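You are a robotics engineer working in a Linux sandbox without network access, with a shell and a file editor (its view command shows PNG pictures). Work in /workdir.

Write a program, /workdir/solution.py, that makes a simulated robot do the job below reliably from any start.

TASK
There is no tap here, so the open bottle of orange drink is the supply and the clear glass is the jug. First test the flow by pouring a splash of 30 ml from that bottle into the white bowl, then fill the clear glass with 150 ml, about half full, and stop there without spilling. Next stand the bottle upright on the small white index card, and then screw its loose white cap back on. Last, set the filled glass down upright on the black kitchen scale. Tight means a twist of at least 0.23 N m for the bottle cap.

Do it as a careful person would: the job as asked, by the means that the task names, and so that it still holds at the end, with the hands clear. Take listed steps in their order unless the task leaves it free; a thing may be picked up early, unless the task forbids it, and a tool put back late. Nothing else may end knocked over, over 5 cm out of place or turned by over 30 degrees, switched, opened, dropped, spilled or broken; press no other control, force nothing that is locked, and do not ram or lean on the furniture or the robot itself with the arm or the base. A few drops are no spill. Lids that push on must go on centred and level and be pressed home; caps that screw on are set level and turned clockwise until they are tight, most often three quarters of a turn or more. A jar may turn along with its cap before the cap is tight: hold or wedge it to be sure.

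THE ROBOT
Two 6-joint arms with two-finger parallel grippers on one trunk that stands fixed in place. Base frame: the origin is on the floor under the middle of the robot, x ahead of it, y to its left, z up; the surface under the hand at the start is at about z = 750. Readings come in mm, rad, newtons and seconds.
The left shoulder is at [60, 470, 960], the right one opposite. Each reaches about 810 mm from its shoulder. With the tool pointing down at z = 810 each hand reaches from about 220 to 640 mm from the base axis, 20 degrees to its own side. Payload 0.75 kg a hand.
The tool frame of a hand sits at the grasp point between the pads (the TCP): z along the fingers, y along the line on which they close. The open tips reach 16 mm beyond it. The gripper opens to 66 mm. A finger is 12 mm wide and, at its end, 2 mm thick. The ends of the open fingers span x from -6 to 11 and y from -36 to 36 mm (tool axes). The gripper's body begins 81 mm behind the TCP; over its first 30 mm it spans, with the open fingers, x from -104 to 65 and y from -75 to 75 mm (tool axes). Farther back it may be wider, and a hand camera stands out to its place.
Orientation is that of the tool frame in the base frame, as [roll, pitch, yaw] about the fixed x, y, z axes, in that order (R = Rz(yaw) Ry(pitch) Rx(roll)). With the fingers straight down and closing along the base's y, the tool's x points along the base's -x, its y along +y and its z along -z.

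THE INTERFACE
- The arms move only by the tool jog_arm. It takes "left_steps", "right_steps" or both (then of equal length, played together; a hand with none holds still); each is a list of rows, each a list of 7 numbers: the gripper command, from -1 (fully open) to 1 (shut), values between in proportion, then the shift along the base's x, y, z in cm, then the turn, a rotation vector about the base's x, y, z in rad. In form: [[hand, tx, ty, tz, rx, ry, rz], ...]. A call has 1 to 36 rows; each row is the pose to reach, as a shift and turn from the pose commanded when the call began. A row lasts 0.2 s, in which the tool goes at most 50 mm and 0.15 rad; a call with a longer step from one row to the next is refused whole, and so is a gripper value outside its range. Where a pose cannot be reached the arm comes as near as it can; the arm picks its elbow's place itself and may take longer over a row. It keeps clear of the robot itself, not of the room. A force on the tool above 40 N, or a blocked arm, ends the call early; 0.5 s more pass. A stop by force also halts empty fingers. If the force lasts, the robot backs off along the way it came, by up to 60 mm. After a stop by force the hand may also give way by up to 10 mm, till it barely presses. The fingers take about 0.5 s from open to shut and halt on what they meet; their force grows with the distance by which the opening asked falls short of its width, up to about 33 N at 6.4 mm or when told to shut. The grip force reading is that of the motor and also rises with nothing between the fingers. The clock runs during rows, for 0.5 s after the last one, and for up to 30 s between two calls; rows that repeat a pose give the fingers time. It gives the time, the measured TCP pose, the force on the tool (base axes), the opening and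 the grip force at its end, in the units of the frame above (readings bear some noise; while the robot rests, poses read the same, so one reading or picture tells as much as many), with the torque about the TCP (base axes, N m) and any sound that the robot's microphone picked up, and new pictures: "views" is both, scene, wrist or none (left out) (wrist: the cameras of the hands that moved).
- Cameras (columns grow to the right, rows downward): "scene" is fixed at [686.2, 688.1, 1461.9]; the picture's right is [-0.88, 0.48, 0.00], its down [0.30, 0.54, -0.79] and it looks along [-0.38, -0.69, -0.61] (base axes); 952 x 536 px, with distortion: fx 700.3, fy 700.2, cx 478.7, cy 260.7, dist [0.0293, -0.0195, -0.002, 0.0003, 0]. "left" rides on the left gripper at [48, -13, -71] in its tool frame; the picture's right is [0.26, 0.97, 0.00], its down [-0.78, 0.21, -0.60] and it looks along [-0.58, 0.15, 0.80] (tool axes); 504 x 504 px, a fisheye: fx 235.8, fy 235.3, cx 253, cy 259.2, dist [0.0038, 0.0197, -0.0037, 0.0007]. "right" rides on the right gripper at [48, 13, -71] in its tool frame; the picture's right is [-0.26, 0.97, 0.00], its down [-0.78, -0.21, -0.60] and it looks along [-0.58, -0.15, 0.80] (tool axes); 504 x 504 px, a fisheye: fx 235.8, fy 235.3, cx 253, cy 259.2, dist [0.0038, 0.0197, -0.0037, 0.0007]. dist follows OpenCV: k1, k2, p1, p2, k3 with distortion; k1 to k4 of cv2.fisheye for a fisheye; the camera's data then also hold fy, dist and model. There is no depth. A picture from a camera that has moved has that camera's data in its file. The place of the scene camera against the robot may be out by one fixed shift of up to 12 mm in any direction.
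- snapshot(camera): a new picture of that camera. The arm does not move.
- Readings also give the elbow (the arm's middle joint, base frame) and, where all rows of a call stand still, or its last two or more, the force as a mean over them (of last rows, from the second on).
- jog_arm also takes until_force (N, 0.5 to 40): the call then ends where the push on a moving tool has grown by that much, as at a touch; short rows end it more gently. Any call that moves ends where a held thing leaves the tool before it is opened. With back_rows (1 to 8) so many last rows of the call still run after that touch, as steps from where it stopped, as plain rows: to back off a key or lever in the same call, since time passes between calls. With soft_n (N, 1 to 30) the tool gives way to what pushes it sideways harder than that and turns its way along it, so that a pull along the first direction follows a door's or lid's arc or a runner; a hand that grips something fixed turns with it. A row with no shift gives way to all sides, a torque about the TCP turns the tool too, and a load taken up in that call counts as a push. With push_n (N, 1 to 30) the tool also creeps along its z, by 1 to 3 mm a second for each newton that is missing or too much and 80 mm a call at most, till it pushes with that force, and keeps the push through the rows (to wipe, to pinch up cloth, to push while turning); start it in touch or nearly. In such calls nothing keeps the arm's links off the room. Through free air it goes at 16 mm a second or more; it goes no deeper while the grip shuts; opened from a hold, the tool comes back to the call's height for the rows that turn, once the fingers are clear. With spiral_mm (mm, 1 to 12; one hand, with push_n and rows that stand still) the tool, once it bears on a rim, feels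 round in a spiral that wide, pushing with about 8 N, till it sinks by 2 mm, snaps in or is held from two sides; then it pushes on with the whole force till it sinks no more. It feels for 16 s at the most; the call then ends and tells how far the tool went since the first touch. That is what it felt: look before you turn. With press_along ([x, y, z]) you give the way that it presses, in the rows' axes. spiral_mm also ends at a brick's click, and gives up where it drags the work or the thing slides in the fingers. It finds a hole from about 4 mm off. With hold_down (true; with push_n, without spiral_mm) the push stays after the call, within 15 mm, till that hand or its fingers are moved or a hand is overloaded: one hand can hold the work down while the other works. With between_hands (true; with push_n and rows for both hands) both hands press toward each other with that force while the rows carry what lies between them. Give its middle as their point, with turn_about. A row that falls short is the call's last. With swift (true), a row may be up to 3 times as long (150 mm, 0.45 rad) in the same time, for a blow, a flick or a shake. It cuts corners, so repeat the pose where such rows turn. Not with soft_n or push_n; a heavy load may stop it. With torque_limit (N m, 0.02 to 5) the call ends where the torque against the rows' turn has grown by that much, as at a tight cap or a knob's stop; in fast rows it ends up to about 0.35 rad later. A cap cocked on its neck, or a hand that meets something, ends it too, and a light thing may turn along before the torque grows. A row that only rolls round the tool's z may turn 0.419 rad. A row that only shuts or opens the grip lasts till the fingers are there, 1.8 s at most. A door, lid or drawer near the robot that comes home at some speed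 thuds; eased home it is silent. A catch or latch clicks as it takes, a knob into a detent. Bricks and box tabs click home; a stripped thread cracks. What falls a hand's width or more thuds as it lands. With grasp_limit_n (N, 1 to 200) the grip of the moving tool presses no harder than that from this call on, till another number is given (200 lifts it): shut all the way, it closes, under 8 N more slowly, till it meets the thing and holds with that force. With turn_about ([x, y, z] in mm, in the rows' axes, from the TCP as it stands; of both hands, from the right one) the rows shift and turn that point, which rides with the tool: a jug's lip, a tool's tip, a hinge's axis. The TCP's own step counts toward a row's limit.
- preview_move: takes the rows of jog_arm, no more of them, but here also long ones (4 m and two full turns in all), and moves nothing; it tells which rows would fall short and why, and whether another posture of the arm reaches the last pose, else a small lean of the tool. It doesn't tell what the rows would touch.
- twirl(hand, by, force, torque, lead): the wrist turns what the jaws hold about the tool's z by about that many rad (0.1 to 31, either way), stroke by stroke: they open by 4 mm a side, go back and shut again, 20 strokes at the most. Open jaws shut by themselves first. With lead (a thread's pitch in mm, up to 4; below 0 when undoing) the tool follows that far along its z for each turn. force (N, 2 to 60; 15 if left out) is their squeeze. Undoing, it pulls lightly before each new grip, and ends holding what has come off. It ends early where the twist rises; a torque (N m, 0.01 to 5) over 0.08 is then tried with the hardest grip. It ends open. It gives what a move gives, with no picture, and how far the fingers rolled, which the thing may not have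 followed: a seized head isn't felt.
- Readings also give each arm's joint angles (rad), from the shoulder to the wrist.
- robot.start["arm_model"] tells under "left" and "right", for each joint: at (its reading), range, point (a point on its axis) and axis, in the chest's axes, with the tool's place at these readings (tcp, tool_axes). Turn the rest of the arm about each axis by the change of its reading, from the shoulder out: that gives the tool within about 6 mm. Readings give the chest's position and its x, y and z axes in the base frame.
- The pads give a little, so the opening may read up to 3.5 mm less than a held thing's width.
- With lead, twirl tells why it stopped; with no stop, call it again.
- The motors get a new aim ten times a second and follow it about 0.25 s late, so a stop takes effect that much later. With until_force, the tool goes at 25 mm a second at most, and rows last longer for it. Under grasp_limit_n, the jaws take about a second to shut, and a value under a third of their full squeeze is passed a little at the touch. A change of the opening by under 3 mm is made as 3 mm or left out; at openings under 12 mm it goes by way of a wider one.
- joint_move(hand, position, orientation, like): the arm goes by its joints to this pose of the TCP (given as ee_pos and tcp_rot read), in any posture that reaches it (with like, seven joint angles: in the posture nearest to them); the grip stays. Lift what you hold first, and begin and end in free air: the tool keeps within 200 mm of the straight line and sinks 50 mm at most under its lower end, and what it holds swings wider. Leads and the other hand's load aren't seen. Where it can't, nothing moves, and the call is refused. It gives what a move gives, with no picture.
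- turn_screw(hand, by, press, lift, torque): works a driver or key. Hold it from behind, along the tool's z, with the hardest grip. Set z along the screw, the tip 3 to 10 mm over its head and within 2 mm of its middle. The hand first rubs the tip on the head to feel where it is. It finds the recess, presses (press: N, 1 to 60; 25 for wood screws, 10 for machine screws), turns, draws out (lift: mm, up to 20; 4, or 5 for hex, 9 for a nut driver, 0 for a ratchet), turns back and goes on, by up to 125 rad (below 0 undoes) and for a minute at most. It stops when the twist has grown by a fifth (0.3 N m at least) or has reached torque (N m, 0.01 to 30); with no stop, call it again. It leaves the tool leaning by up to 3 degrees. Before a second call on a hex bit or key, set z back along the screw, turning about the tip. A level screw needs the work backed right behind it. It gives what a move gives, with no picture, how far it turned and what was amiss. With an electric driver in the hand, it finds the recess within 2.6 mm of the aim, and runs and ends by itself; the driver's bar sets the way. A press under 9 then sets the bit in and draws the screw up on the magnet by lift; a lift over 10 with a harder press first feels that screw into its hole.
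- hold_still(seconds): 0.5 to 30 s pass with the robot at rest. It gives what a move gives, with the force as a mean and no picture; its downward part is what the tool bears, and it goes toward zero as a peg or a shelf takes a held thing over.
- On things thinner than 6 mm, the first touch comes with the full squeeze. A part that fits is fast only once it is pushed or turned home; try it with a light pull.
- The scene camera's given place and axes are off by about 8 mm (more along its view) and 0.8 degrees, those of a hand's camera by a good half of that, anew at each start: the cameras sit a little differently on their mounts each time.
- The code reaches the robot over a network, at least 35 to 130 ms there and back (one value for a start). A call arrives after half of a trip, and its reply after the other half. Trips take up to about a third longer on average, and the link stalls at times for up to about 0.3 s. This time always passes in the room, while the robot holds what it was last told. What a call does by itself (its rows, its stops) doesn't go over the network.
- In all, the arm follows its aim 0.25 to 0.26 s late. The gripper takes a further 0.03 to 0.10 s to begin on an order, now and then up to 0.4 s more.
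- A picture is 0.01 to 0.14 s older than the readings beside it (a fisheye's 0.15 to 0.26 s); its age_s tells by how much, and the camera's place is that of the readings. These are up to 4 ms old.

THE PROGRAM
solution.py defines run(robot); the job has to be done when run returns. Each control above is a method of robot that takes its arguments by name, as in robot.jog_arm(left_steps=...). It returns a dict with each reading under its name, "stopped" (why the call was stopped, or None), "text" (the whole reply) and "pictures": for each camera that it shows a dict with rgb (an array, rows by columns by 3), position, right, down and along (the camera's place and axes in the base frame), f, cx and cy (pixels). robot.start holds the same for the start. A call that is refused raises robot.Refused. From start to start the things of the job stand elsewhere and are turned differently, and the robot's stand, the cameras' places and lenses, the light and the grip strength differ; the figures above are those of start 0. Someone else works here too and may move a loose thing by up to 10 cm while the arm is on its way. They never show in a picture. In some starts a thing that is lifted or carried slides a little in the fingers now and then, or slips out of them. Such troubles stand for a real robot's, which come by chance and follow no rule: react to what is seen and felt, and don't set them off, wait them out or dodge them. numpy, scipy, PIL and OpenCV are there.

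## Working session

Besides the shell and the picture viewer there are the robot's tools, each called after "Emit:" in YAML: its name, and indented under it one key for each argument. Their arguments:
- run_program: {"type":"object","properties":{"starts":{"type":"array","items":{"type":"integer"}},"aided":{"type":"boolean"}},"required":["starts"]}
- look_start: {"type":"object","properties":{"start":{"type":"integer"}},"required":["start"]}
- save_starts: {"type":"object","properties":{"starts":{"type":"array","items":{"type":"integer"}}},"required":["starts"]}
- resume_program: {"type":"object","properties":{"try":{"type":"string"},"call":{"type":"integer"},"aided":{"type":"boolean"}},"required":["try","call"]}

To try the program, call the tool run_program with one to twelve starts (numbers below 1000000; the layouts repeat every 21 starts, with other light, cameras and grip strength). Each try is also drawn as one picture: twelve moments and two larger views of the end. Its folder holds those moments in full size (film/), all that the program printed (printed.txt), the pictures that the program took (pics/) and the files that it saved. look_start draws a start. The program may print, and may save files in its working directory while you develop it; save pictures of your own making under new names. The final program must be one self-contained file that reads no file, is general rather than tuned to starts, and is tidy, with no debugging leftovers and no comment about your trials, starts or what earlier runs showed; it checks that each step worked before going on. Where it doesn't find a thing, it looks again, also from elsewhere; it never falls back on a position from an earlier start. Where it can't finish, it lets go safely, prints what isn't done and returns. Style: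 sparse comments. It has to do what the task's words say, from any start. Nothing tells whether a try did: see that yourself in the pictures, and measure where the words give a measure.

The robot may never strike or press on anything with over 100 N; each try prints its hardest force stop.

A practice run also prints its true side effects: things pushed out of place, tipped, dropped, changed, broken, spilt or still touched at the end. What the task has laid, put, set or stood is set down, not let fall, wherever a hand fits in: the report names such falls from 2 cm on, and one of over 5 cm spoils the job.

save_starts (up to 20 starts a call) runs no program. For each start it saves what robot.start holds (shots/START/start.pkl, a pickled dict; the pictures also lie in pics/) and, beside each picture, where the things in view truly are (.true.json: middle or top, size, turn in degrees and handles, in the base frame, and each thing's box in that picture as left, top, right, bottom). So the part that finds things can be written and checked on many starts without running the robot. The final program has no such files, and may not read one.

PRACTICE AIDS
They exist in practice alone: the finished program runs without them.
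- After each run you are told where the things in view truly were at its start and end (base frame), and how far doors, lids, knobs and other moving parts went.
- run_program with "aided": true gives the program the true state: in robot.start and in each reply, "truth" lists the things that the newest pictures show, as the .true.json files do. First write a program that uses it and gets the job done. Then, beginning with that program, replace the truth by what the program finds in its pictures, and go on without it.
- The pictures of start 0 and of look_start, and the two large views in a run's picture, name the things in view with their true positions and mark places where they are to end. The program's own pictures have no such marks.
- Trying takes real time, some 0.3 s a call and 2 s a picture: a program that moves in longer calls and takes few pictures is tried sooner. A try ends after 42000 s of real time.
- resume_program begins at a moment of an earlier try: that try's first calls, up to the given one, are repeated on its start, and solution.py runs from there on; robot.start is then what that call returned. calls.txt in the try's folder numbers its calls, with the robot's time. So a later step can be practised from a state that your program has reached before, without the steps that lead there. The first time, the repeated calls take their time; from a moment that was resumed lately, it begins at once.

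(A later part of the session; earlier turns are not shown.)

```bash
cd /workdir; ls; wc -l src/* dev/*.py | tail -100 | head -20; cat src/a_arm.py
```

```text
dev
old
pics
runs
shots
solution.py
src
start0
tmp
view
    11 dev/e2.py
    17 dev/e3.py
    21 dev/e4.py
    15 dev/e5.py
    38 dev/e6.py
    66 dev/e7.py
    54 dev/e8.py
     8 dev/ed.py
    51 dev/f1.py
    21 dev/f2.py
    15 dev/f3.py
    36 dev/f4.py
    46 dev/f5.py
    16 dev/f6.py
     2 dev/f7.py
    26 dev/f8.py
    43 dev/f9.py
    79 dev/fake.py
    26 dev/fakepour.py
    25 dev/fitk.py
"""Pour 30 ml into the bowl and 150 ml into the glass, cap the bottle on the card, set the glass on the scale.

Lengths are in mm and angles in rad, in the base frame, unless a name says otherwise.
"""
import re
from collections import namedtuple
from contextlib import suppress

import cv2
import numpy as np
from scipy.ndimage import map_coordinates
from scipy.spatial.transform import Rotation

TABLE = 750.0
UP = np.array([0.0, 0.0, 1.0])


class Trouble(Exception):
    """A step did not work and could not be mended."""


class Lost(Trouble):
    """A held thing has left the fingers."""


class Slid(Trouble):
    """A held thing has slid so far that it has to be gripped anew."""


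def rot(vector):
    return Rotation.from_rotvec(np.array(vector, float)).as_matrix()


def rotvec(matrix):
    return Rotation.from_matrix(matrix).as_rotvec()


def rot_y(angle):
    return rot([0, angle, 0])


def rot_z(angle):
    return rot([0, 0, angle])


def tilt_to(up):
    return Rotation.align_vectors([up], [UP])[0].as_matrix()


def heading(angle):
    return np.array([np.cos(angle), np.sin(angle), 0.0])


def at(xy, z):
    return np.array([xy[0], xy[1], z], float)


def span(a, b):
    return float(np.hypot(a[0] - b[0], a[1] - b[1]))


def tool(yaw, pitch, roll=0.0):
    """Fingers along yaw, pitched below the horizontal; the camera is below at roll 0 and on top at roll pi."""
    z = heading(yaw) * np.cos(pitch) - UP * np.sin(pitch)
    y = heading(yaw + np.pi / 2)
    return np.stack([np.cross(y, z), y, z], 1) @ rot_z(roll)


def ease(count):
    u = np.arange(1, count + 1) / count
    return 0.6 * u + 0.4 * u * u * (3 - 2 * u)


class Arm:
    """Moves one arm along joint paths, commanding ahead of each joint's sag and friction."""

    UPPER, KINK, FORE, HAND = np.hypot(60, 300), np.arctan2(60, 300), 300.0, 199.7
    LOW = np.array([-3.0, -1.8, 0.3, -3.0, 0.06, -2.9])
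    HIGH = np.array([3.0, 1.215, 3.05, 3.0, 2.17, 2.9])
    STIFFNESS = np.array([145e3, 220e3])
    EASY_REACH = 545.0
    CLEAR = TABLE + 235
    PARKED = np.array([0.1, 0.1, 1.3, 0.0, 1.7, 0.0])
    BALLS = np.array([[x, 0, -96] for x in (-84, -50, 0, 45)] + [[48, 0, -87], [0, 0, -150], [0, 0, -200]]
                     + [[3, s * y, z] for y, z in ((30, -96), (56, -96), (44, -50), (38, -22), (34, 4)) for s in (-1, 1)])
    RADII = np.array([22.0] * 13 + [15.0] * 2 + [9.0] * 2)

    def __init__(self, bot, name):
        self.bot, self.name = bot, name
        self.side = 1.0 if name == 'right' else -1.0
        start = bot.state
        self.shoulder = np.array(start['chest position']) + start['arm_model'][name]['point'][1]
        self.sag = np.array([0.0, 0.025, 0.006, 0.0, 0.003, 0.0])
        self.friction = np.array([0.003, 0.021, 0.008, 0.003, 0.006, 0.003])
        self.aim, self.aim_known = self.q, False
        self.grip = -1.0
        self.load = 0.0
        self.held_width = None

    def read(self, what):
        return np.array(self.bot.state[f'{self.name}_{what}'], float)

    @property
    def q(self):
        return np.delete(self.read('joint angles'), 2)

    @property
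    def p(self):
        return self.forward(self.q)[0]

    @property
    def R(self):
        return self.forward(self.q)[1]

    @property
    def opening(self):
        return float(self.read('grip_width'))

    def forward(self, q):
        base = rot_z(self.side * q[0])
        fore = base @ rot_y(q[1] + q[2])
        elbow = self.shoulder + base @ rot_y(q[1]) @ [60, 0, 300]
        R = fore @ rot_z(self.side * q[3]) @ rot_y(q[4]) @ rot_z(self.side * q[5])
        return elbow + fore[:, 2] * self.FORE + R[:, 2] * self.HAND, R, elbow

    def inverse(self, p, R):
        w = p - R[:, 2] * self.HAND - self.shoulder
        cos = np.clip((w @ w - self.UPPER ** 2 - self.FORE ** 2) / (2 * self.UPPER * self.FORE), -1, 1)
        bend = np.arccos(cos)
        lift = np.arctan2(np.hypot(w[0], w[1]), w[2]) - np.arctan2(self.FORE * np.sin(bend), self.UPPER + self.FORE * cos)
        return self.with_wrist([self.side * np.arctan2(w[1], w[0]), lift - self.KINK, bend + self.KINK], R)

    def with_wrist(self, q, R):
        M = (rot_z(self.side * q[0]) @ rot_y(q[1] + q[2])).T @ R
        wrist = [self.side * np.arctan2(M[1, 2], M[0, 2]), np.arccos(np.clip(M[2, 2], -1, 1)),
                 self.side * np.arctan2(M[2, 1], -M[2, 0])]
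        return np.r_[q[:3], wrist]

    def bearing(self, p):
        return float(np.arctan2(p[1] - self.shoulder[1], p[0] - self.shoulder[0]))

    def reach(self, p, R):
        return float(np.linalg.norm(p - R[:, 2] * self.HAND - self.shoulder))

    def can(self, p, R, reach=EASY_REACH):
        q, spare = self.inverse(p, R), np.array([0, 0, 0, 0.15, 0.12, 0.15])
        return self.reach(p, R) <= reach and bool(np.all(q > self.LOW + spare) and np.all(q < self.HIGH - spare))

    def lowest(self, p, R):
        return ((p + self.BALLS @ R.T)[:, 2] - self.RADII).min()

    def room(self, p, R, place, radius, top):
        """The gap between the hand and an upright cylinder."""
        balls = p + self.BALLS @ R.T
        aside = np.hypot(balls[:, 0] - place[0], balls[:, 1] - place[1]) - radius
        return float((np.hypot(np.maximum(aside, 0), np.maximum(balls[:, 2] - top, 0)) - self.RADII).min())

    def room_to(self, p, R, other_p, other_R):
        """The gap between the two hands in these poses."""
        mine, theirs = p + self.BALLS @ R.T, other_p + self.BALLS @ other_R.T
        return float((np.linalg.norm(mine[:, None] - theirs, axis=2) - self.RADII[:, None] - self.RADII).min())

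    def yielding(self, q, force):
        """How far the joints give way to a downward force on the tool."""
        p, _, elbow = self.forward(q)
        levers = np.array([span(p, self.shoulder), span(p, self.shoulder) - span(elbow, self.shoulder)])
        return np.r_[0, force * levers / self.STIFFNESS, 0, 0, 0]

    def take_over(self):
        """Make the commanded pose a known one, as it is not at the start or after a stop of either arm."""
        self.aim = self.q - self.sag
        aim = self.aim - self.yielding(self.q, self.load)
        p, R, _ = self.forward(aim)
        with suppress(Trouble):
            self.bot.call('joint_move', hand=self.name, position=p.tolist(),
                          orientation=Rotation.from_matrix(R).as_euler('xyz').tolist(), like=self.read('joint angles').tolist())
            self.aim, self.aim_known = aim, True

    def send(self, aims, **options):
        """Command these joint angles, a row each; gives the reason for a stop, or None."""
        rows, last = [], self.aim
        for aim in aims:
            (a, A, _), (b, B, _) = self.forward(last), self.forward(aim)
            count = int(max(np.linalg.norm(b - a) / 46, np.linalg.norm(rotvec(B @ A.T)) / 0.135)) + 1
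            rows += [last + (aim - last) * (i + 1) / count for i in range(count)]
            last = aim
        for first in range(0, len(rows), 36):
            p0, R0, _ = self.forward(self.aim)
            poses = [self.forward(q) for q in rows[first:first + 36]]
            steps = [[self.grip, *((p - p0) / 10).tolist(), *rotvec(R @ R0.T).tolist()] for p, R, _ in poses]
            reply = self.bot.call('jog_arm', **{f'{self.name}_steps': steps}, **options)
            stopped = reply['stopped']
            short = reply.get(f'{self.name} hand out of reach, approached as far as the arm can') or ''
            done = int(re.findall(r'row (\d+)', short)[-1]) if 'would meet' in short else len(steps)
            self.aim = rows[first + done - 1]
            for arm in (self.bot.left, self.bot.right) if stopped else ():
                arm.aim, arm.aim_known = arm.q - arm.sag, False
            self.check_hold(stopped or '')
            if stopped or done < len(steps):
                return stopped or short
        return None

    def check_hold(self, stopped):
        if self.held_width is None:
            return
        if 'held thing left' in stopped or self.opening < self.held_width - 10:
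            self.held_width, self.load = None, 0.0
            raise Lost(f'the {self.name} hand lost what it held')
        if self.opening < self.held_width - 1.8:
            self.held_width = self.opening
            raise Slid(f'what the {self.name} hand holds has slid')

    def follow(self, path, press=0.0, learn=True, lean=0, rest=1, **options):
        """Follow joint angles. press: newtons downward; lean: the way that shoulder and elbow both push."""
        if not self.aim_known:
            self.take_over()
        start, way = self.q, np.zeros(6)
        passed, aims = start.copy(), []
        for q in path:
            moved = np.abs(q - passed) > 0.0012
            way[moved], passed[moved] = np.sign(q - passed)[moved], q[moved]
            if lean:
                way[1:3] = lean
            if press:
                way[1], way[2] = 1, way[2] or 1
            aim = q - self.sag - self.yielding(q, self.load - press) + way * self.friction
            aims.append(np.where(way == 0, self.aim, aim))
        stopped = self.send(aims + aims[-1:] * rest, **options)
        if learn and self.aim_known and not stopped and not press:
            error = self.q - path[-1]
            valid = (way != 0) & ((np.abs(self.q - start) > 0.001) | (error * way < 0)) & (np.abs(error) < 0.04)
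            self.sag += 0.55 * error * valid
            self.friction = np.maximum(self.friction - 0.25 * error * way * valid, 0.001)
        return stopped

    def straight(self, p, R, step, turn=0.08, about=np.zeros(3)):
        """The joint angles along which a point of the tool goes straight; step and turn are per row of 0.2 s."""
        p0, R0, _ = self.forward(self.q)
        w = rotvec(R @ R0.T)
        a, b = p0 + R0 @ about, p + R @ about
        path = []
        for u in ease(int(max(np.linalg.norm(b - a) / step, np.linalg.norm(w) / turn)) + 1):
            Ru = rot(w * u) @ R0
            path.append(self.inverse(a + (b - a) * u - Ru @ about, Ru))
        if np.any(path[-1] < self.LOW) or np.any(path[-1] > self.HIGH):
            raise Trouble(f'the {self.name} hand cannot reach {np.round(p).tolist()}')
        return path

    def line(self, p, R=None, step=25.0, turn=0.08, within=4.0):
        """A straight move through free air."""
        R = self.R if R is None else R
        for attempt in range(4):
            stopped = self.follow(self.straight(p, R, step, turn))
            if stopped:
                if attempt >= 2:
                    raise Trouble(f'the {self.name} arm was stopped: {stopped}')
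                step, turn = step / 2, turn / 2
            elif np.linalg.norm(self.p - p) < within and np.linalg.norm(rotvec(R @ self.R.T)) < 0.01 * within:
                return
        if np.linalg.norm(self.p - p) > 15:
            raise Trouble(f'the {self.name} arm did not arrive')

    def raised(self, q):
        """These joint angles, with the shoulder turned up until the hand is above everything on the table."""
        q, R = np.array(q, float), self.forward(q)[1]
        for _ in range(4):
            p = self.forward(q)[0]
            missing = self.CLEAR - self.lowest(p, R)
            if missing > 0.5:
                q = self.with_wrist(q - [0, missing / span(p - R[:, 2] * self.HAND, self.shoulder), 0, 0, 0, 0], R)
        return q

    def swing(self, q, step=0.11, shape=np.array, **options):
        """A move by the joints; shape may alter the angles along the way."""
        for _ in range(3):
            start = self.q
            path = [shape(start + (q - start) * u) for u in ease(int(np.abs(q - start).max() / step) + 1)]
            stopped = self.follow(path, **options)
            if not stopped:
                return
            step /= 2
        raise Trouble(f'the {self.name} arm was stopped: {stopped}')

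    def lifted(self, q):
        """Like raised, but the wrist keeps its angles."""
        p, R, _ = self.forward(q)
        missing = max(self.CLEAR - self.lowest(p, R), 0)
        return q - [0, missing / max(span(p, self.shoulder), 150), 0, 0, 0, 0]

    def travel(self, q):
        """Up, over everything and down to these joint angles, with nothing in the hand that could spill."""
        up, over = self.raised(self.q), self.raised(q)
        if np.abs(up - self.q).max() > 0.005:
            self.swing(up, 0.06, lean=-1)
        self.draw_in(self.EASY_REACH)
        self.swing(over, shape=self.lifted)
        if np.abs(over - q).max() > 0.005:
            self.swing(q, 0.05)

    def park(self):
        self.travel(self.PARKED)

    def stretch(self, p, R):
        """Near full stretch, shoulder and elbow turning against each other read as a large force: go up and over."""
        def level(q):
            return self.with_wrist(q, R)

        for _ in range(2):
            start, goal = self.q, self.inverse(p, R)
            goal = level(np.minimum(goal, self.HIGH))
            shoulder, elbow = (goal - start)[1:3]
            if shoulder * elbow < 0 and abs(elbow) > 0.02:
                over = level([goal[0], min(start[1], goal[1]), min(start[2], goal[2])])
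                self.swing(over, 0.05, level, lean=-1)
                if self.q[1] - over[1] > 0.07:
                    raise Trouble(f'the {self.name} arm does not rise')
                shoulder = 1
            self.swing(goal, 0.04, level, lean=np.sign(shoulder))
            if np.linalg.norm(self.p - self.forward(goal)[0]) < 4:
                return

    def draw_in(self, reach, height=None):
        p, R = at(self.p, height or self.p[2]), self.R
        if self.reach(p, R) > reach + 10:
            wrist = p - R[:, 2] * self.HAND - self.shoulder
            self.stretch(p - at(wrist, 0) * (1 - np.sqrt(reach ** 2 - wrist[2] ** 2) / np.hypot(*wrist[:2])), R)
        elif height:
            self.line(p, step=18)

    def burden(self, q):
        """The shoulder's work, as a distance. Beyond about 590 it can hold the load but not raise it."""
        p, R, _ = self.forward(q)
        return (p - R[:, 2] * (self.HAND - 98) - self.shoulder) @ heading(self.side * q[0]) + 39 * (self.load - 4.4)

    def pick_up(self, rise):
        """Lift straight up or, far out, by the elbow, which is strong enough at any distance."""
        R, top, path = self.R, self.p[2] + rise, [self.q]
        if self.burden(self.q) < 560:
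            return self.line(at(self.p, top), step=6, within=6)
        for row in range(1, 30):
            if self.forward(path[-1])[0][2] < top:
                path.append(self.with_wrist(path[-1] - [0, 0, min(0.005 * row, 0.02), 0, 0, 0], R))
        self.follow(path, learn=False, lean=-1)

    def folded(self, turn, bearing):
        """The joint angles with the hand turned outward by so much and the TCP on this bearing."""
        q = self.with_wrist(self.q, rot_z(-self.side * turn) @ self.R)
        return q + [self.side * (bearing - self.bearing(self.forward(q)[0])), 0, 0, 0, 0, 0]

    def hoist(self, height, room):
        """Raise a load that hangs clear of the table, folding the hand in where the shoulder needs that.

        room(p) tells how free a place on the way is.
        """
        for limit in (572, 545, 520):
            start = self.bearing(self.p)
            turn = next((turn for turn in np.arange(0, 1.6, 0.1) if self.burden(self.folded(turn, start)) < limit), 1.6)
            if turn:
                ways = [[self.folded(turn * u, start + aside * u) for u in ease(int(turn / 0.07) + 1)]
                        for aside in sorted(np.arange(-0.3, 0.31, 0.05), key=abs)]
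                self.follow(max(ways, key=lambda way: sum(room(self.forward(q)[0]) for q in way)), learn=False, lean=-1)
            q, R = self.q, self.R
            self.follow([self.with_wrist(q - [0, rise, 0, 0, 0, 0], R) for rise in (0.01, 0.025, 0.04, 0.05)], learn=False, lean=-1)
            if q[1] - self.q[1] > 0.028:
                self.draw_in(505, height)
                return
        raise Trouble(f'the {self.name} arm cannot raise the load')

    def lower(self, floor, step=4.0):
        """Go down until something bears the hand, at most to this height; gives whether it did."""
        p, R = self.p, self.R
        for z in np.arange(p[2] - step, floor - step, -step):
            stopped = self.follow([self.inverse(at(p, z), R)], learn=False, lean=1)
            if stopped or self.p[2] - z > 7:
                self.relax()
                return True
        return False

    def relax(self):
        """Stay here, pressing no more than the hand's load does."""
        self.send([self.q - self.sag] * 2)

    def set_opening(self, width, **options):
        self.grip = float(np.clip(1 - width / 33, -1, 1))
        self.send([self.aim] * 4, **options)
        return self.opening

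    def release(self, width=66.0):
        self.held_width, self.load = None, 0.0
        self.set_opening(width)


class Bot:
    """The robot's newest readings and its two arms."""

    def __init__(self, robot):
        self.robot = robot
        self.state = dict(robot.start)
        self.left, self.right = Arm(self, 'left'), Arm(self, 'right')

    def call(self, control, **arguments):
        try:
            reply = getattr(self.robot, control)(**arguments)
        except self.robot.Refused as refusal:
            raise Trouble(f'{control} was refused: {refusal}') from refusal
        self.state.update(reply)
        return reply
```

```bash
cd /workdir; cat src/d_job.py | head -420
```

```text
class Job:
    # Hand, its place, its yaw and pitch, and the spot on the table that it then overlooks.
    VIEWS = [('left', (400, 280, 1090), (-1.2, 1.5), (430, 230)), ('right', (360, -160, 1090), (0.8, 1.2), (440, -80)),
             ('left', (420, 170, 1090), (-1.2, 1.2), (430, 80)), ('right', (420, -240, 1090), (1.2, 1.3), (450, -170)),
             ('left', (310, 200, 1070), (-1.2, 1.35), (370, 110)), ('left', (480, 400, 1090), (-0.6, 1.5), (430, 380))]
    SURE = {'bottle': 0.8, 'bowl': 0.75, 'glass': 0.75, 'cap': 0.8, 'card': 0.8, 'scale': 0.7}
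    BODIES = {'bottle': [(36, 150), (20, 204)], 'glass': [(40, 92)], 'bowl': [(75, 68)]}
    CARRY = TABLE + 310
    # The cap is tight at these twists (N m) once it has been turned so far; its thread ends after three quarters of a turn.
    TURNS, TWISTS = (4.4, 4.85, 5.4), (0.7, 0.4, 0.3)

    def __init__(self, robot):
        self.bot = Bot(robot)
        self.left, self.right = self.bot.left, self.bot.right
        self.eyes = {arm: Eye(arm) for arm in (self.left, self.right)}
        self.place, self.yaw = {}, {}
        self.hold = None
        self.bottle, self.bottle_weight, self.most_slide = BOTTLE, 4.4, 6.5
        self.to_fill, self.bowl_gauge = [BOWL, GLASS], BowlGauge()
        self.card_up = UP
        self.to_left = np.zeros(3)
        self.turned = 0.0

    def note(self, shape, seen):
        self.place[shape.name], self.yaw[shape.name] = seen.level, seen.yaw

    def survey(self, shapes, arms):
        """Look over the table from one place after another, until these things are found."""
        best, used = {}, set()
        known = self.place.get(shapes[0].name)
        for name, p, angles, spot in sorted(self.VIEWS, key=lambda view: 0 if known is None else span(view[3], known)):
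            arm = getattr(self.bot, name)
            wanted = [shape for shape in shapes if best.get(shape.name, 0) < self.SURE[shape.name]]
            if wanted and arm in arms:
                arm.travel(arm.inverse(np.array(p, float), tool(*angles)))
                used.add(arm)
                view = self.eyes[arm].look()
                for shape in wanted:
                    seen = view.find(shape, spot, 260)
                    if seen and seen.score > best.get(shape.name, self.SURE[shape.name] - 0.15):
                        best[shape.name] = seen.score
                        self.note(shape, seen)
        for arm in used - {arms[0]}:
            arm.park()
        for shape in shapes:
            if shape.name not in best:
                raise Trouble(f'the {shape.name} was not found')

    def sight(self, arm, shape, radius, view=None):
        """Look for a thing near its last known place."""
        seen = (view or self.eyes[arm].look()).find(shape, self.place[shape.name], radius)
        if not seen or seen.score < self.SURE[shape.name] - 0.2:
            return None
        self.note(shape, seen)
        return seen

    def approach(self, arm, shape, pose, stations):
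        """Near a thing by way of stations (so far back, so far up), looking at each.

        pose(place) gives the hand's offset from the thing and its orientation. Gives the pose and the true vertical.
        """
        for attempt in range(6):
            offset, R = pose(self.place[shape.name])
            up = UP
            for index, (back, rise) in enumerate(stations):
                expected = self.place[shape.name]
                p = expected + offset - R[:, 2] * back + UP * rise
                if index:
                    arm.line(p, tilt_to(up) @ R, within=2.5)
                else:
                    arm.travel(arm.inverse(p + UP * 30 * (attempt % 3), R))
                    start = arm.p
                seen = self.sight(arm, shape, 30 if index else 130)
                if not seen or span(seen.level, expected) > (22 if index else 45):
                    break
                up = seen.up + up * (index > 0)
                up /= np.linalg.norm(up)
            else:
                return seen.level + offset, tilt_to(up) @ R, up
            arm.line(start)
            if not seen:
                self.survey([shape], [arm])
        raise Trouble(f'the {shape.name} could not be approached')

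    def room(self, arm, p, R, *others):
        """The gap between the hand and the nearest of these standing things."""
        return min(arm.room(p, R, self.place[name], radius, TABLE + top) for name in others for radius, top in self.BODIES[name])

    def gap(self, p, radius, *others):
        """The gap between a thing carried low and the nearest of these standing things, as far as it matters."""
        return min(30, *(span(p, self.place[name]) - radius - self.BODIES[name][0][0] for name in others))

    def side_on(self, arm, place, rise=1.5, depth=9.0, askew=0.5, pitch=0.06):
        """A level hand, camera on top, with the fingertips round the bottle's axis; best turned outward by askew."""
        def pose(turn):
            R = tool(arm.bearing(place) - arm.side * turn, pitch, np.pi)
            return UP * rise - depth * R[:, 2], R

        def merit(turn):
            offset, R = pose(turn)
            gap = min(self.room(arm, place + offset - back * R[:, 2], R, 'glass', 'bowl') for back in (0, 25, 50))
            return min(gap, 25) - 10 * abs(turn - askew) - max(arm.reach(place + offset, R) - Arm.EASY_REACH, 0)

        return pose(max(np.arange(askew / 2, 1.2, 0.05), key=merit))

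    def from_above(self, arm, place, grip, others, steepest, reach, roll=0.0):
        """The steepest hand that reaches this place, clear of the standing things. grip(R) is its offset from the place."""
        def pose(angles):
            R = tool(arm.bearing(place) - arm.side * angles[0], angles[1], roll)
            return grip(R), R

        def merit(angles):
            offset, R = pose(angles)
            p = place + offset
            if not (arm.can(p, R, reach) and arm.can(p - R[:, 2] * 110, R)):
                return -1e3
            gap = min(self.room(arm, p - R[:, 2] * back, R, *others) for back in (0, 55, 110))
            return min(gap, 30) + 12 * angles[1] - 5 * abs(angles[0])

        turns = np.arange(0.4 if roll else -1.5, 1.51, 0.15)
        angles = max(((turn, pitch) for turn in turns for pitch in np.arange(steepest, 0.5, -0.07)), key=merit)
        if merit(angles) == -1e3:
            raise Trouble(f'the {arm.name} hand cannot reach {np.round(place).tolist()}')
        return pose(angles)

    def carry(self, arm, take, use):
        """Take a thing and do something with it, gripping anew if it slides in the fingers or slips out."""
        for _ in range(10):
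            try:
                try:
                    take(arm)
                    return use()
                except Slid:
                    self.put_back()
            except Lost:
                arm.release()
                arm.line(arm.p + UP * 50)
                if span(arm.p, self.hold.origin[0]) > 60:
                    self.survey([self.hold.shape], [arm, self.left if arm is self.right else self.right])
        raise Trouble('the thing would not stay in the fingers')

    def set_down(self, p):
        """Lower what is held until it stands, which should be with the hand at about this place, and let go."""
        arm = self.hold.arm
        arm.held_width -= 5
        arm.line(p + UP * 14, step=14, within=3)
        if not arm.lower(p[2] - 35):
            raise Trouble('nothing took the weight of the held thing')
        arm.release(arm.opening + 10)
        if self.hold.shape is GLASS:
            arm.set_opening(30)
            arm.line(arm.p + UP * 50, step=12)
        else:
            arm.set_opening(66)
            arm.line(arm.p - arm.R[:, 2] * 70 + UP * 45)

    def put_back(self):
        hold = self.hold
        p, R = hold.origin
        hold.arm.held_width -= 5
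        hold.inspect()
        if hold.shape is CAP:
            hold.arm.travel(hold.arm.inverse(p + UP * 35, R))
        elif hold.shape is not GLASS:
            away = at(p + R @ hold.first - self.place['glass'], 0)
            p = p + away * max(90 / np.linalg.norm(away) - 1, 0)
        hold.arm.line(at(p, max(hold.arm.p[2], p[2] + 35)), hold.upright(R), step=20, within=6)
        self.set_down(p + UP * hold.slide)

    def take_bottle(self, arm):
        """Take the bottle by its neck and lift it off the table."""
        for _ in range(4):
            p, R, up = self.approach(arm, self.bottle, lambda place: self.side_on(arm, place), [(100, 80), (45, 5), (0, 0)])
            if np.linalg.norm(p - arm.p) > 1.5:
                arm.line(p, R, within=2)
            if 33 < arm.set_opening(0) < 43:
                hold = self.hold = Hold(self.eyes[arm], self.bottle, self.place['bottle'], up)
                if hold.seen and hold.point[0] > -7 and 1 < hold.point[2] < 11:
                    arm.held_width, arm.load = 34.8, self.bottle_weight
                    arm.pick_up(42)
                    return self.check_bottle()
            arm.release()
            arm.line(arm.p - arm.R[:, 2] * 60)
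        raise Trouble('the bottle could not be gripped')

    def check_bottle(self, slide=9.5):
        if self.hold.inspect() and (self.hold.point[0] < -slide or self.hold.point[2] > 15):
            self.most_slide += 0.7
            raise Slid('the bottle has slid')

    def hoist_bottle(self):
        self.hold.arm.hoist(self.CARRY, lambda p: self.gap(p, 36, 'glass', 'bowl'))
        self.check_bottle()

    def watch_glass(self, spout):
        """Put the right camera beside the glass, as high as the drink is to rise. Gives no gauge if the glass has gone."""
        arm = self.right

        def pose(place):
            for away in range(90, 260, 10):
                for turn in (0.3, 0.45, 0.6):
                    yaw = arm.bearing(place) + turn
                    p, R = place - away * heading(yaw) - UP * 38, tool(yaw, 0.6)
                    if arm.can(p, R, 535) and arm.room_to(p, R, *spout.pose(1.5, spout.over)) > 45:
                        return p, R
            raise Trouble('the glass cannot be watched')

        p, R = pose(spout.place)
        arm.travel(arm.inverse(p + UP * 175, R))
        for rise in (175, 135, 205):
            arm.line(p + UP * rise, R)
            seen = self.eyes[arm].look().find(GLASS, spout.place, 55)
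            if seen and seen.score > 0.55:
                p, R = pose(seen.level)
                arm.line(p + UP * 62, tilt_to(seen.up) @ R, step=18)
                if arm.lower(p[2] + 10, 10):
                    break
                arm.line(p, tilt_to(seen.up) @ R, step=8, within=2.5)
                return GlassGauge(self.eyes[arm], seen.level, seen.up)
        return None

    def pour_into(self, spout):
        for _ in range(4):
            spout.arrive()
            self.place[spout.shape.name], self.bowl_gauge.spout = spout.place, spout
            gauge = self.bowl_gauge if spout.shape is BOWL else self.watch_glass(spout)
            if gauge and spout.aim() and span(spout.place, self.place[spout.shape.name]) < 25:
                if not spout.pour(gauge):
                    raise Trouble(f'the {spout.shape.name} did not get its {gauge.TARGET} ml')
                self.left.load = self.bottle_weight = self.bottle_weight - 0.01 * gauge.TARGET
                return
            self.right.park()
        raise Trouble(f'the bottle could not be brought over the {spout.shape.name}')

    def pour_all(self):
        self.hoist_bottle()
        for shape in list(self.to_fill):
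            # With the lip sunk between the fingers, the drink would run over them.
            self.check_bottle(self.most_slide)
            spout = Spout(self.hold, shape, self.place[shape.name])
            try:
                self.pour_into(spout)
                self.to_fill.remove(shape)
            finally:
                spout.leave()
                self.right.park()
        self.put_back()
        if not self.sight(self.left, BOTTLE, 40):
            self.survey([BOTTLE], [self.left])

    def pour(self):
        self.right.park()
        self.survey([BOTTLE, BOWL, GLASS], [self.left, self.right])
        self.carry(self.left, self.take_bottle, self.pour_all)
        self.left.park()

    def draw_card(self):
        """Where the left hand could not reach a bottle on the card, a fingertip draws the card a little nearer."""
        arm, far = self.right, span(self.place['card'], self.left.shoulder)

        def pose(place):
            return self.from_above(arm, place, lambda R: -R @ [11, 0, 16], ['bottle', 'glass'], 1.3, 535)

        if far > 805:
            p, R, _ = self.approach(arm, CARD, pose, [(110, 0)])
            arm.set_opening(0)
            arm.line(p + UP * 22, R, step=14, within=2.5)
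            if arm.lower(p[2] - 30):
                pull = at(self.left.shoulder - p, 0) * min(far - 795, 35) / far
                arm.follow(arm.straight(arm.p + pull, arm.R, 4.0), press=3.0)
            arm.line(arm.p + UP * 50)
            arm.release()

    def spot_on_card(self):
        """The card's middle, or so far along the card that the left hand can reach the bottle to hold it."""
        shifts = sorted(((along, across, 0) for along in range(-28, 29) for across in range(-4, 5)), key=np.linalg.norm)
        spots = self.place['card'] + shifts @ rot_z(self.yaw['card']).T
        return min(spots, key=lambda spot: max(span(spot + self.to_left, self.left.shoulder), 797))

    def stand_bottle(self):
        arm, seen_by_left = self.right, self.place['bottle']

        def over_card(card):
            offset, R = self.side_on(arm, at(card, TABLE + 187))
            return offset + UP * 187, R

        def take(arm):
            self.take_bottle(arm)
            if span(seen_by_left, self.place['bottle']) < 40 and span(seen_by_left, self.place['card']) > 70:
                self.to_left = at(seen_by_left - self.place['bottle'], 0)

        self.survey([CARD, CAP], [arm, self.left])
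        self.draw_card()
        self.card_up = self.approach(arm, CARD, over_card, [(70, 50)])[2]
        self.carry(arm, take, self.onto_card)
        self.mend_stand()

    def mend_stand(self):
        for _ in range(3):
            if self.on_card():
                return
            self.carry(self.right, self.take_bottle, self.onto_card)
        raise Trouble('the bottle does not stand on the card')

    def on_card(self):
        """Whether the bottle stands on the card. It hides much of it, so a poor fit counts only where the card is expected."""
        view, card = self.eyes[self.right].look(), self.place['card']
        if not self.sight(self.right, self.bottle, 40, view):
            return False
        view.hide(self.place['bottle'], UP, *BOTTLE_RINGS)
        seen = view.polish(CARD, view.refine(CARD, card, self.yaw['card']), card, 30)
        if seen.score > 0.5:
            self.note(CARD, seen)
        else:
            self.sight(self.right, CARD, 130, view)
        along, across, _ = rot_z(-self.yaw['card']) @ (self.place['bottle'] - self.place['card'])
        return abs(along) < 40 and abs(across) < 17

    def onto_card(self):
        arm, hold, spot = self.right, self.hold, self.spot_on_card()
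        way = [arm.p + (spot - arm.p) * u for u in np.linspace(0.3, 1, 8)]
        if arm.burden(arm.q) > 565 or min(self.gap(p, 36, 'glass') for p in way) < 12:
            self.hoist_bottle()
        R = self.side_on(arm, at(spot, TABLE + 187))[1]
        # The loaded hand droops, which swings the bottle's foot back.
        ahead = 6 * R[:, 2]
        arm.line(at(spot + ahead - R @ hold.point, arm.p[2]), hold.upright(R, self.card_up), step=18)
        self.check_bottle()
        self.place['bottle'] = at(spot, spot[2] + 185)
        self.set_down(at(spot + ahead - R @ hold.point, hold.origin[0][2] + hold.slide))

    def cap_pitch(self):
        """The steepest pitch at which the right hand can turn the cap on the bottle."""
        arm, p = self.right, self.place['bottle'] + UP * 28
        for pitch in np.arange(np.pi / 2, 0.55, -0.05):
            R = tool(arm.bearing(p) + 0.75, pitch)
            if arm.can(p, R, 535) and arm.can(p - R[:, 2] * 50, R, 550):
                return pitch
        raise Trouble('the right hand cannot reach the top of the bottle')

    def cap_grip(self, R):
        """From the middle of the cap's top to the hand, with the fingertips 3 mm short of the cap's lower edge."""
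        return at(-R @ [5, 0, 10], -12 - (R @ [11, 0, 16])[2])

    def take_cap(self, arm):
        def pose(place):
            return self.from_above(arm, place, self.cap_grip, ['bottle', 'glass'], self.cap_pitch(), 535)

        for _ in range(4):
            p, R, up = self.approach(arm, CAP, pose, [(110, 0), (25, 10)])
            arm.line(p + UP * 8, R, step=10, within=2)
            arm.line(p, R, step=4, within=2)
            if 36 < arm.set_opening(0) < 44:
                self.hold = Hold(self.eyes[arm], CAP, self.place['cap'], up)
                arm.held_width = arm.opening
                arm.line(arm.p + UP * 25, step=8)
                return arm.line(arm.p - arm.R[:, 2] * 60)
            arm.release()
            arm.line(arm.p - arm.R[:, 2] * 60)
        raise Trouble('the cap could not be gripped')

    def hold_bottle(self):
        """The left fingertips take the bottle's shoulder; the farther it stands, the lower, where it is wider.

        Gives the place of the ring by the left arm's readings.
        """
        arm, seen_by_right = self.left, self.place['bottle']

        def pose(place):
            far = span(place, arm.shoulder)
            lower = np.clip(1.7 * (far - 806), 0, 25)
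            return self.side_on(arm, place, -19 - lower, max(10, far - 789), 0.2, 0.06 + lower / 200)

        self.place['bottle'] = seen_by_right + self.to_left
        back = max(60.0, span(self.place['bottle'], arm.shoulder) - 750)
        _, _, up = self.approach(arm, self.bottle, pose, [(back + 50, 100), (back, 35)])
        for _ in range(3):
            offset, R = pose(self.place['bottle'])
            p = self.place['bottle'] + offset
            if np.linalg.norm(p - arm.p) < 6:
                break
            (arm.stretch if arm.reach(p, R) > arm.EASY_REACH else arm.line)(p, tilt_to(up) @ R)
            self.sight(arm, self.bottle, 20)
        arm.set_opening(0)
        if not self.clamped:
            arm.release()
        ring, self.place['bottle'] = self.place['bottle'], seen_by_right
        return ring

    @property
    def clamped(self):
        return self.left.grip > 0 and self.left.opening > 43

    def hands_off(self):
        self.right.line(self.right.p + UP * 40, within=8)
        self.right.park()
        # Open fingers would sink onto the bottle's shoulder if the arm still leaned on it.
        self.left.follow([self.left.q], learn=False, lean=-1)
        self.left.release()
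        self.left.draw_in(min(520, self.left.reach(self.left.p, self.left.R) - 40))
        self.left.park()

    def stroke_yaws(self, pitch, ring):
        """The yaws from and to which the right hand can turn the cap beside the left hand."""
        arm, p = self.right, self.place['bottle'] + UP * 28
        for least in (8, 3, -2):
            runs = [[]]
            for yaw in arm.bearing(p) + np.arange(-0.8, 1.1, 0.1):
                R = tool(yaw, pitch)
                if arm.can(p, R) and arm.room_to(ring + UP * 24 + self.cap_grip(R), R, self.left.p, self.left.R) > least:
                    runs[-1].append(yaw)
                else:
                    runs.append([])
            yaws = max(runs, key=len)
            if len(yaws) > 5:
                return yaws[-1], max(yaws[0], yaws[-1] - 1.4)
        raise Trouble('there is no room to turn the cap')

    def over_neck(self, R):
        """Bring the cap to just above the neck. Gives the place of the ring."""
```

```bash
cd /workdir; sed -n '420,$p' src/d_job.py
```

```text
        """Bring the cap to just above the neck. Gives the place of the ring."""
        arm, hold = self.right, self.hold
        ring = self.place['bottle']
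        for rise in (58, 45, 45):
            arm.line(ring + UP * rise - R @ hold.point, R, step=8, within=3)
            view = self.eyes[arm].look()
            hold.inspect(view)
            up = arm.R @ hold.axis
            seen = view.hide(hold.place, up, (21, 0), (21, -15)).held(NECK, ring, up, 0.01, 12)
            if seen.score > 0.4:
                ring = seen.place + (up - UP) * rise
                if rise < 50 and span(ring, hold.place) < 5:
                    break
        return ring

    def neck_under(self, neck, up):
        """A better place for the neck's lip, now that the cap rests on it and so tells its height."""
        arm, hold = self.right, self.hold
        view = self.eyes[arm].look()
        hold.inspect(view)
        axis = arm.R @ hold.axis
        if self.cocked(view, hold.place, axis):
            arm.line(arm.p + UP * 25, step=8, within=6)
            raise Slid('the cap has turned in the fingers')
        neck = at(neck, hold.place[2] - 15)
        seen = view.hide(hold.place, axis, (21, 0), (21, -15)).held(NECK, neck - 17.5 * up, up, 0.01, 0.3)
        shift = at(seen.place + 17.5 * up - neck, 0) * (seen.score > 0.45)
        return neck + shift * 6 / max(np.linalg.norm(shift), 6)

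    def cocked(self, view, top, up):
        level = view.held(CAP, top, up, 0.02)
        free = view.held(CAP, level.place, up, 0.2)
        return free.score > level.score + 0.1 and free.up @ up < np.cos(0.17)

    def seat_cap(self, R):
        """Hook the cap's near edge over the neck's lip, then level it: it sinks 9 mm, onto the thread."""
        arm, hold = self.right, self.hold
        self.approach(arm, BOTTLE, lambda place: (-R @ [25, 0, 75], R), [(0, 0)])
        R = hold.upright(R)
        up, ahead, tilted = R @ hold.axis, np.cross(R[:, 1], UP), rot(-0.08 * R[:, 1]) @ R
        neck, highest = self.over_neck(R) - 15 * (up - UP), -np.inf
        for short in (6, 8, 4, 6, 10, 6, 3, 8):
            edge = hold.point - 15 * hold.axis
            arm.line(at(neck - short * ahead - tilted @ edge, arm.p[2]), tilted, step=6, within=1.2)
            if not arm.lower(arm.p[2] - 42, 3.0):
                break
            highest = max(highest, hold.place[2])
            neck = self.neck_under(neck, up)
            edge = hold.point - 15 * hold.axis
            arm.follow(arm.straight(at(neck + 4 * ahead - tilted @ edge, arm.p[2]), tilted, 1.2), press=3.0)
            arm.follow(arm.straight(arm.p + (arm.R - R) @ edge + ahead - 5 * UP, R, 1.2, 0.02, edge), press=3.0, rest=3)
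            arm.relax()
            if hold.place[2] < highest - 5.5:
                self.place['cap'], self.bottle = hold.place, CAPPED
                return
            arm.line(arm.p + UP * (highest + 11 - hold.place[2]), step=6, within=4)
        raise Slid('the cap did not go onto the neck')

    def over_cap(self, R):
        """Bring the open hand to just above the cap on the bottle. Gives the middle of the cap's top."""
        arm = self.right
        if arm.grip > 0:
            arm.relax()
            arm.release(58)
            arm.line(arm.p + UP * 18, step=10, within=6)
        for rise in (18, 18, 60, 18, 18):
            expected = self.place['cap']
            arm.line(expected + self.cap_grip(R) + UP * rise, R, within=3)
            view = self.eyes[arm].look()
            seen = view.find(CAP._replace(height=210), expected, rise + 8)
            # An open neck is as round as the cap, but dark inside.
            if seen and seen.score > 0.5 and view.whiteness(seen.place, 12) > 115:
                self.place['cap'] = seen.place
                if rise < 20 and span(seen.place, expected) < 15:
                    return seen.place
        self.bottle = BOTTLE
        raise Lost('the cap is not on the bottle')

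    def twist(self):
        """The twist between cap and bottle: the mean of what the two wrists feel."""
        axis = self.right.R[:, 2]
        return float(self.right.read('wrist_torque') @ axis / axis[2] - self.left.read('wrist_torque')[2]) / 2

    def turn_cap(self, pose, stroke):
        """One stroke; near the end of the thread it goes in steps. Gives whether the cap is tight."""
        arm, start, before = self.right, self.right.R, self.turned
        free = float(np.clip(self.TURNS[0] - before, 0.15, stroke))
        angles = np.arange(free, stroke + 0.01, 0.12) if stroke - free > 0.6 else [free]
        for last, angle in zip([0, *angles], angles):
            steps = [0, *ease(int((angle - last) / 0.06) + 1)]
            stopped = arm.follow([pose(last + (angle - last) * u) for u in steps], press=3.0, rest=2)
            self.turned = before - rotvec(arm.R @ start.T)[2]
            if stopped or not self.clamped:
                break
            if self.twist() > np.interp(self.turned, self.TURNS, self.TWISTS, left=np.inf):
                return True
        return False

    def tighten_cap(self, stroke):
        """Turn the cap stroke by stroke. The hand's error differs between the two ends of a stroke, so both are measured."""
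        arm = self.right
        initial = rot_z(stroke) @ arm.R
        self.turned = 0.0
        end, top = self.over_cap(arm.R), self.over_cap(initial)
        shift, clamps = end - top, 1

        def pose(angle):
            R = rot_z(-angle) @ initial
            error = rot_z((stroke - angle) / 2) @ shift * np.sin(angle / 2) / np.sin(stroke / 2)
            return arm.inverse(top + error + self.cap_grip(R), R)

        for _ in range(int(8 / stroke) + 4):
            if not self.clamped and clamps < 4:
                clamps += 1
                self.hands_off()
                self.hold_bottle()
                arm.travel(arm.inverse(top + self.cap_grip(initial) + UP * 60, initial))
                top = self.over_cap(initial)
            arm.line(top + self.cap_grip(initial), initial, step=6, within=2)
            if 36 < arm.set_opening(0) < 44 and self.turn_cap(pose, stroke):
                self.over_cap(arm.R)
                return
            self.place['cap'] = top
            top = self.over_cap(initial)
        raise Trouble('the cap did not get tight')

    def screw_on(self):
        arm, hold = self.right, self.hold
        pitch = np.arcsin(-hold.origin[1][2, 2])
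        arm.park()
        try:
            first, last = self.stroke_yaws(pitch, self.hold_bottle())
            self.seat_cap(hold.upright(tool(last, pitch)))
            self.tighten_cap(first - last)
        finally:
            self.hands_off()

    def cap_bottle(self):
        self.carry(self.right, self.take_cap, self.screw_on)
        self.approach(self.right, CAPPED, lambda place: self.side_on(self.right, place), [(70, 45)])
        self.mend_stand()
        self.right.park()

    def on_rim(self, place):
        """A hand that pinches the glass's wall at one side, with the fingers' lower edges clear of the rim behind."""
        def grip(R):
            slope = np.tan(np.arcsin(-R[2, 2]) - 0.35)
            depth, side = np.clip(26 * slope, 14, 27), np.sign((self.left.shoulder - place) @ R[:, 1])
            return R @ [-1, 38 * side, -16] + np.cross(UP, R[:, 1]) * (depth / slope - 9) / 2 - UP * depth

        return self.from_above(self.left, place, grip, ['bottle', 'bowl'], 1.4, 535, np.pi)

    def take_glass(self, arm):
        self.approach(arm, SCALE, lambda place: self.on_rim(place + UP * 92), [(90, 190)])
        arm.set_opening(30)
        for _ in range(4):
            p, R, up = self.approach(arm, GLASS, self.on_rim, [(90, 60), (0, 45)])
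            arm.line(p + UP * 36, R, step=10, within=2.5)
            arm.line(p, R, step=8, within=2.5)
            if arm.set_opening(0) < 12:
                self.hold = Hold(self.eyes[arm], GLASS, self.place['glass'], up)
                arm.held_width, arm.load = 0.0, 4.2
                arm.pick_up(35)
                if self.hold.inspect() and self.hold.slide < 9:
                    return
                self.put_back()
            else:
                arm.release(30)
                arm.line(arm.p + UP * 50, step=12)
        raise Trouble('the glass could not be gripped')

    def onto_scale(self):
        arm, hold = self.left, self.hold
        arm.hoist(hold.origin[0][2] + 60, lambda p: self.gap(p, 80, 'bowl', 'bottle'))
        for _ in range(3):
            scale, R = self.place['scale'], hold.origin[1]
            R = hold.upright(rot_z(arm.bearing(scale) - arm.bearing(hold.origin[0])) @ R)
            arm.line(at(scale - R @ hold.point, arm.p[2]), R, step=14, turn=0.05)
            hold.inspect()
            seen = hold.view((41, 0), (37, -92)).find(SCALE, scale, 110)
            if not seen or seen.score < self.SURE['scale'] or span(seen.level, scale) < 20:
                break
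            self.note(SCALE, seen)
        self.place['glass'] = hold.place
        self.set_down(at(arm.p, hold.origin[0][2] + 18 + hold.slide))

    def weigh_glass(self):
        self.survey([SCALE], [self.left, self.right])
        self.carry(self.left, self.take_glass, self.onto_scale)
        seen = self.eyes[self.left].look().find(GLASS._replace(height=110), self.place['glass'], 40)
        self.left.park()
        if not seen or seen.score < 0.3 or span(seen.level, self.place['scale']) > 45:
            raise Trouble('the glass does not stand on the scale')

    def steps(self):
        yield 'pour 30 ml into the bowl and 150 ml into the glass', self.pour
        yield 'stand the bottle on the card', self.stand_bottle
        yield 'screw the cap on', self.cap_bottle
        yield 'set the glass on the scale', self.weigh_glass

    def give_up(self):
        """Set down what is held and take the hands away."""
        with suppress(Trouble):
            if self.hold and self.hold.arm.held_width is not None:
                self.put_back()
        for arm in (self.right, self.left):
            with suppress(Trouble):
                if arm.held_width is None:
                    arm.release()
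                    arm.park()


def run(robot):
    job = Job(robot)
    steps = list(job.steps())
    for index, (_, step) in enumerate(steps):
        try:
            step()
        except Trouble as trouble:
            job.give_up()
            print(f'Stopped, as {trouble}. Not done:', '; '.join(name for name, _ in steps[index:]))
            return
    print('Done.')
```

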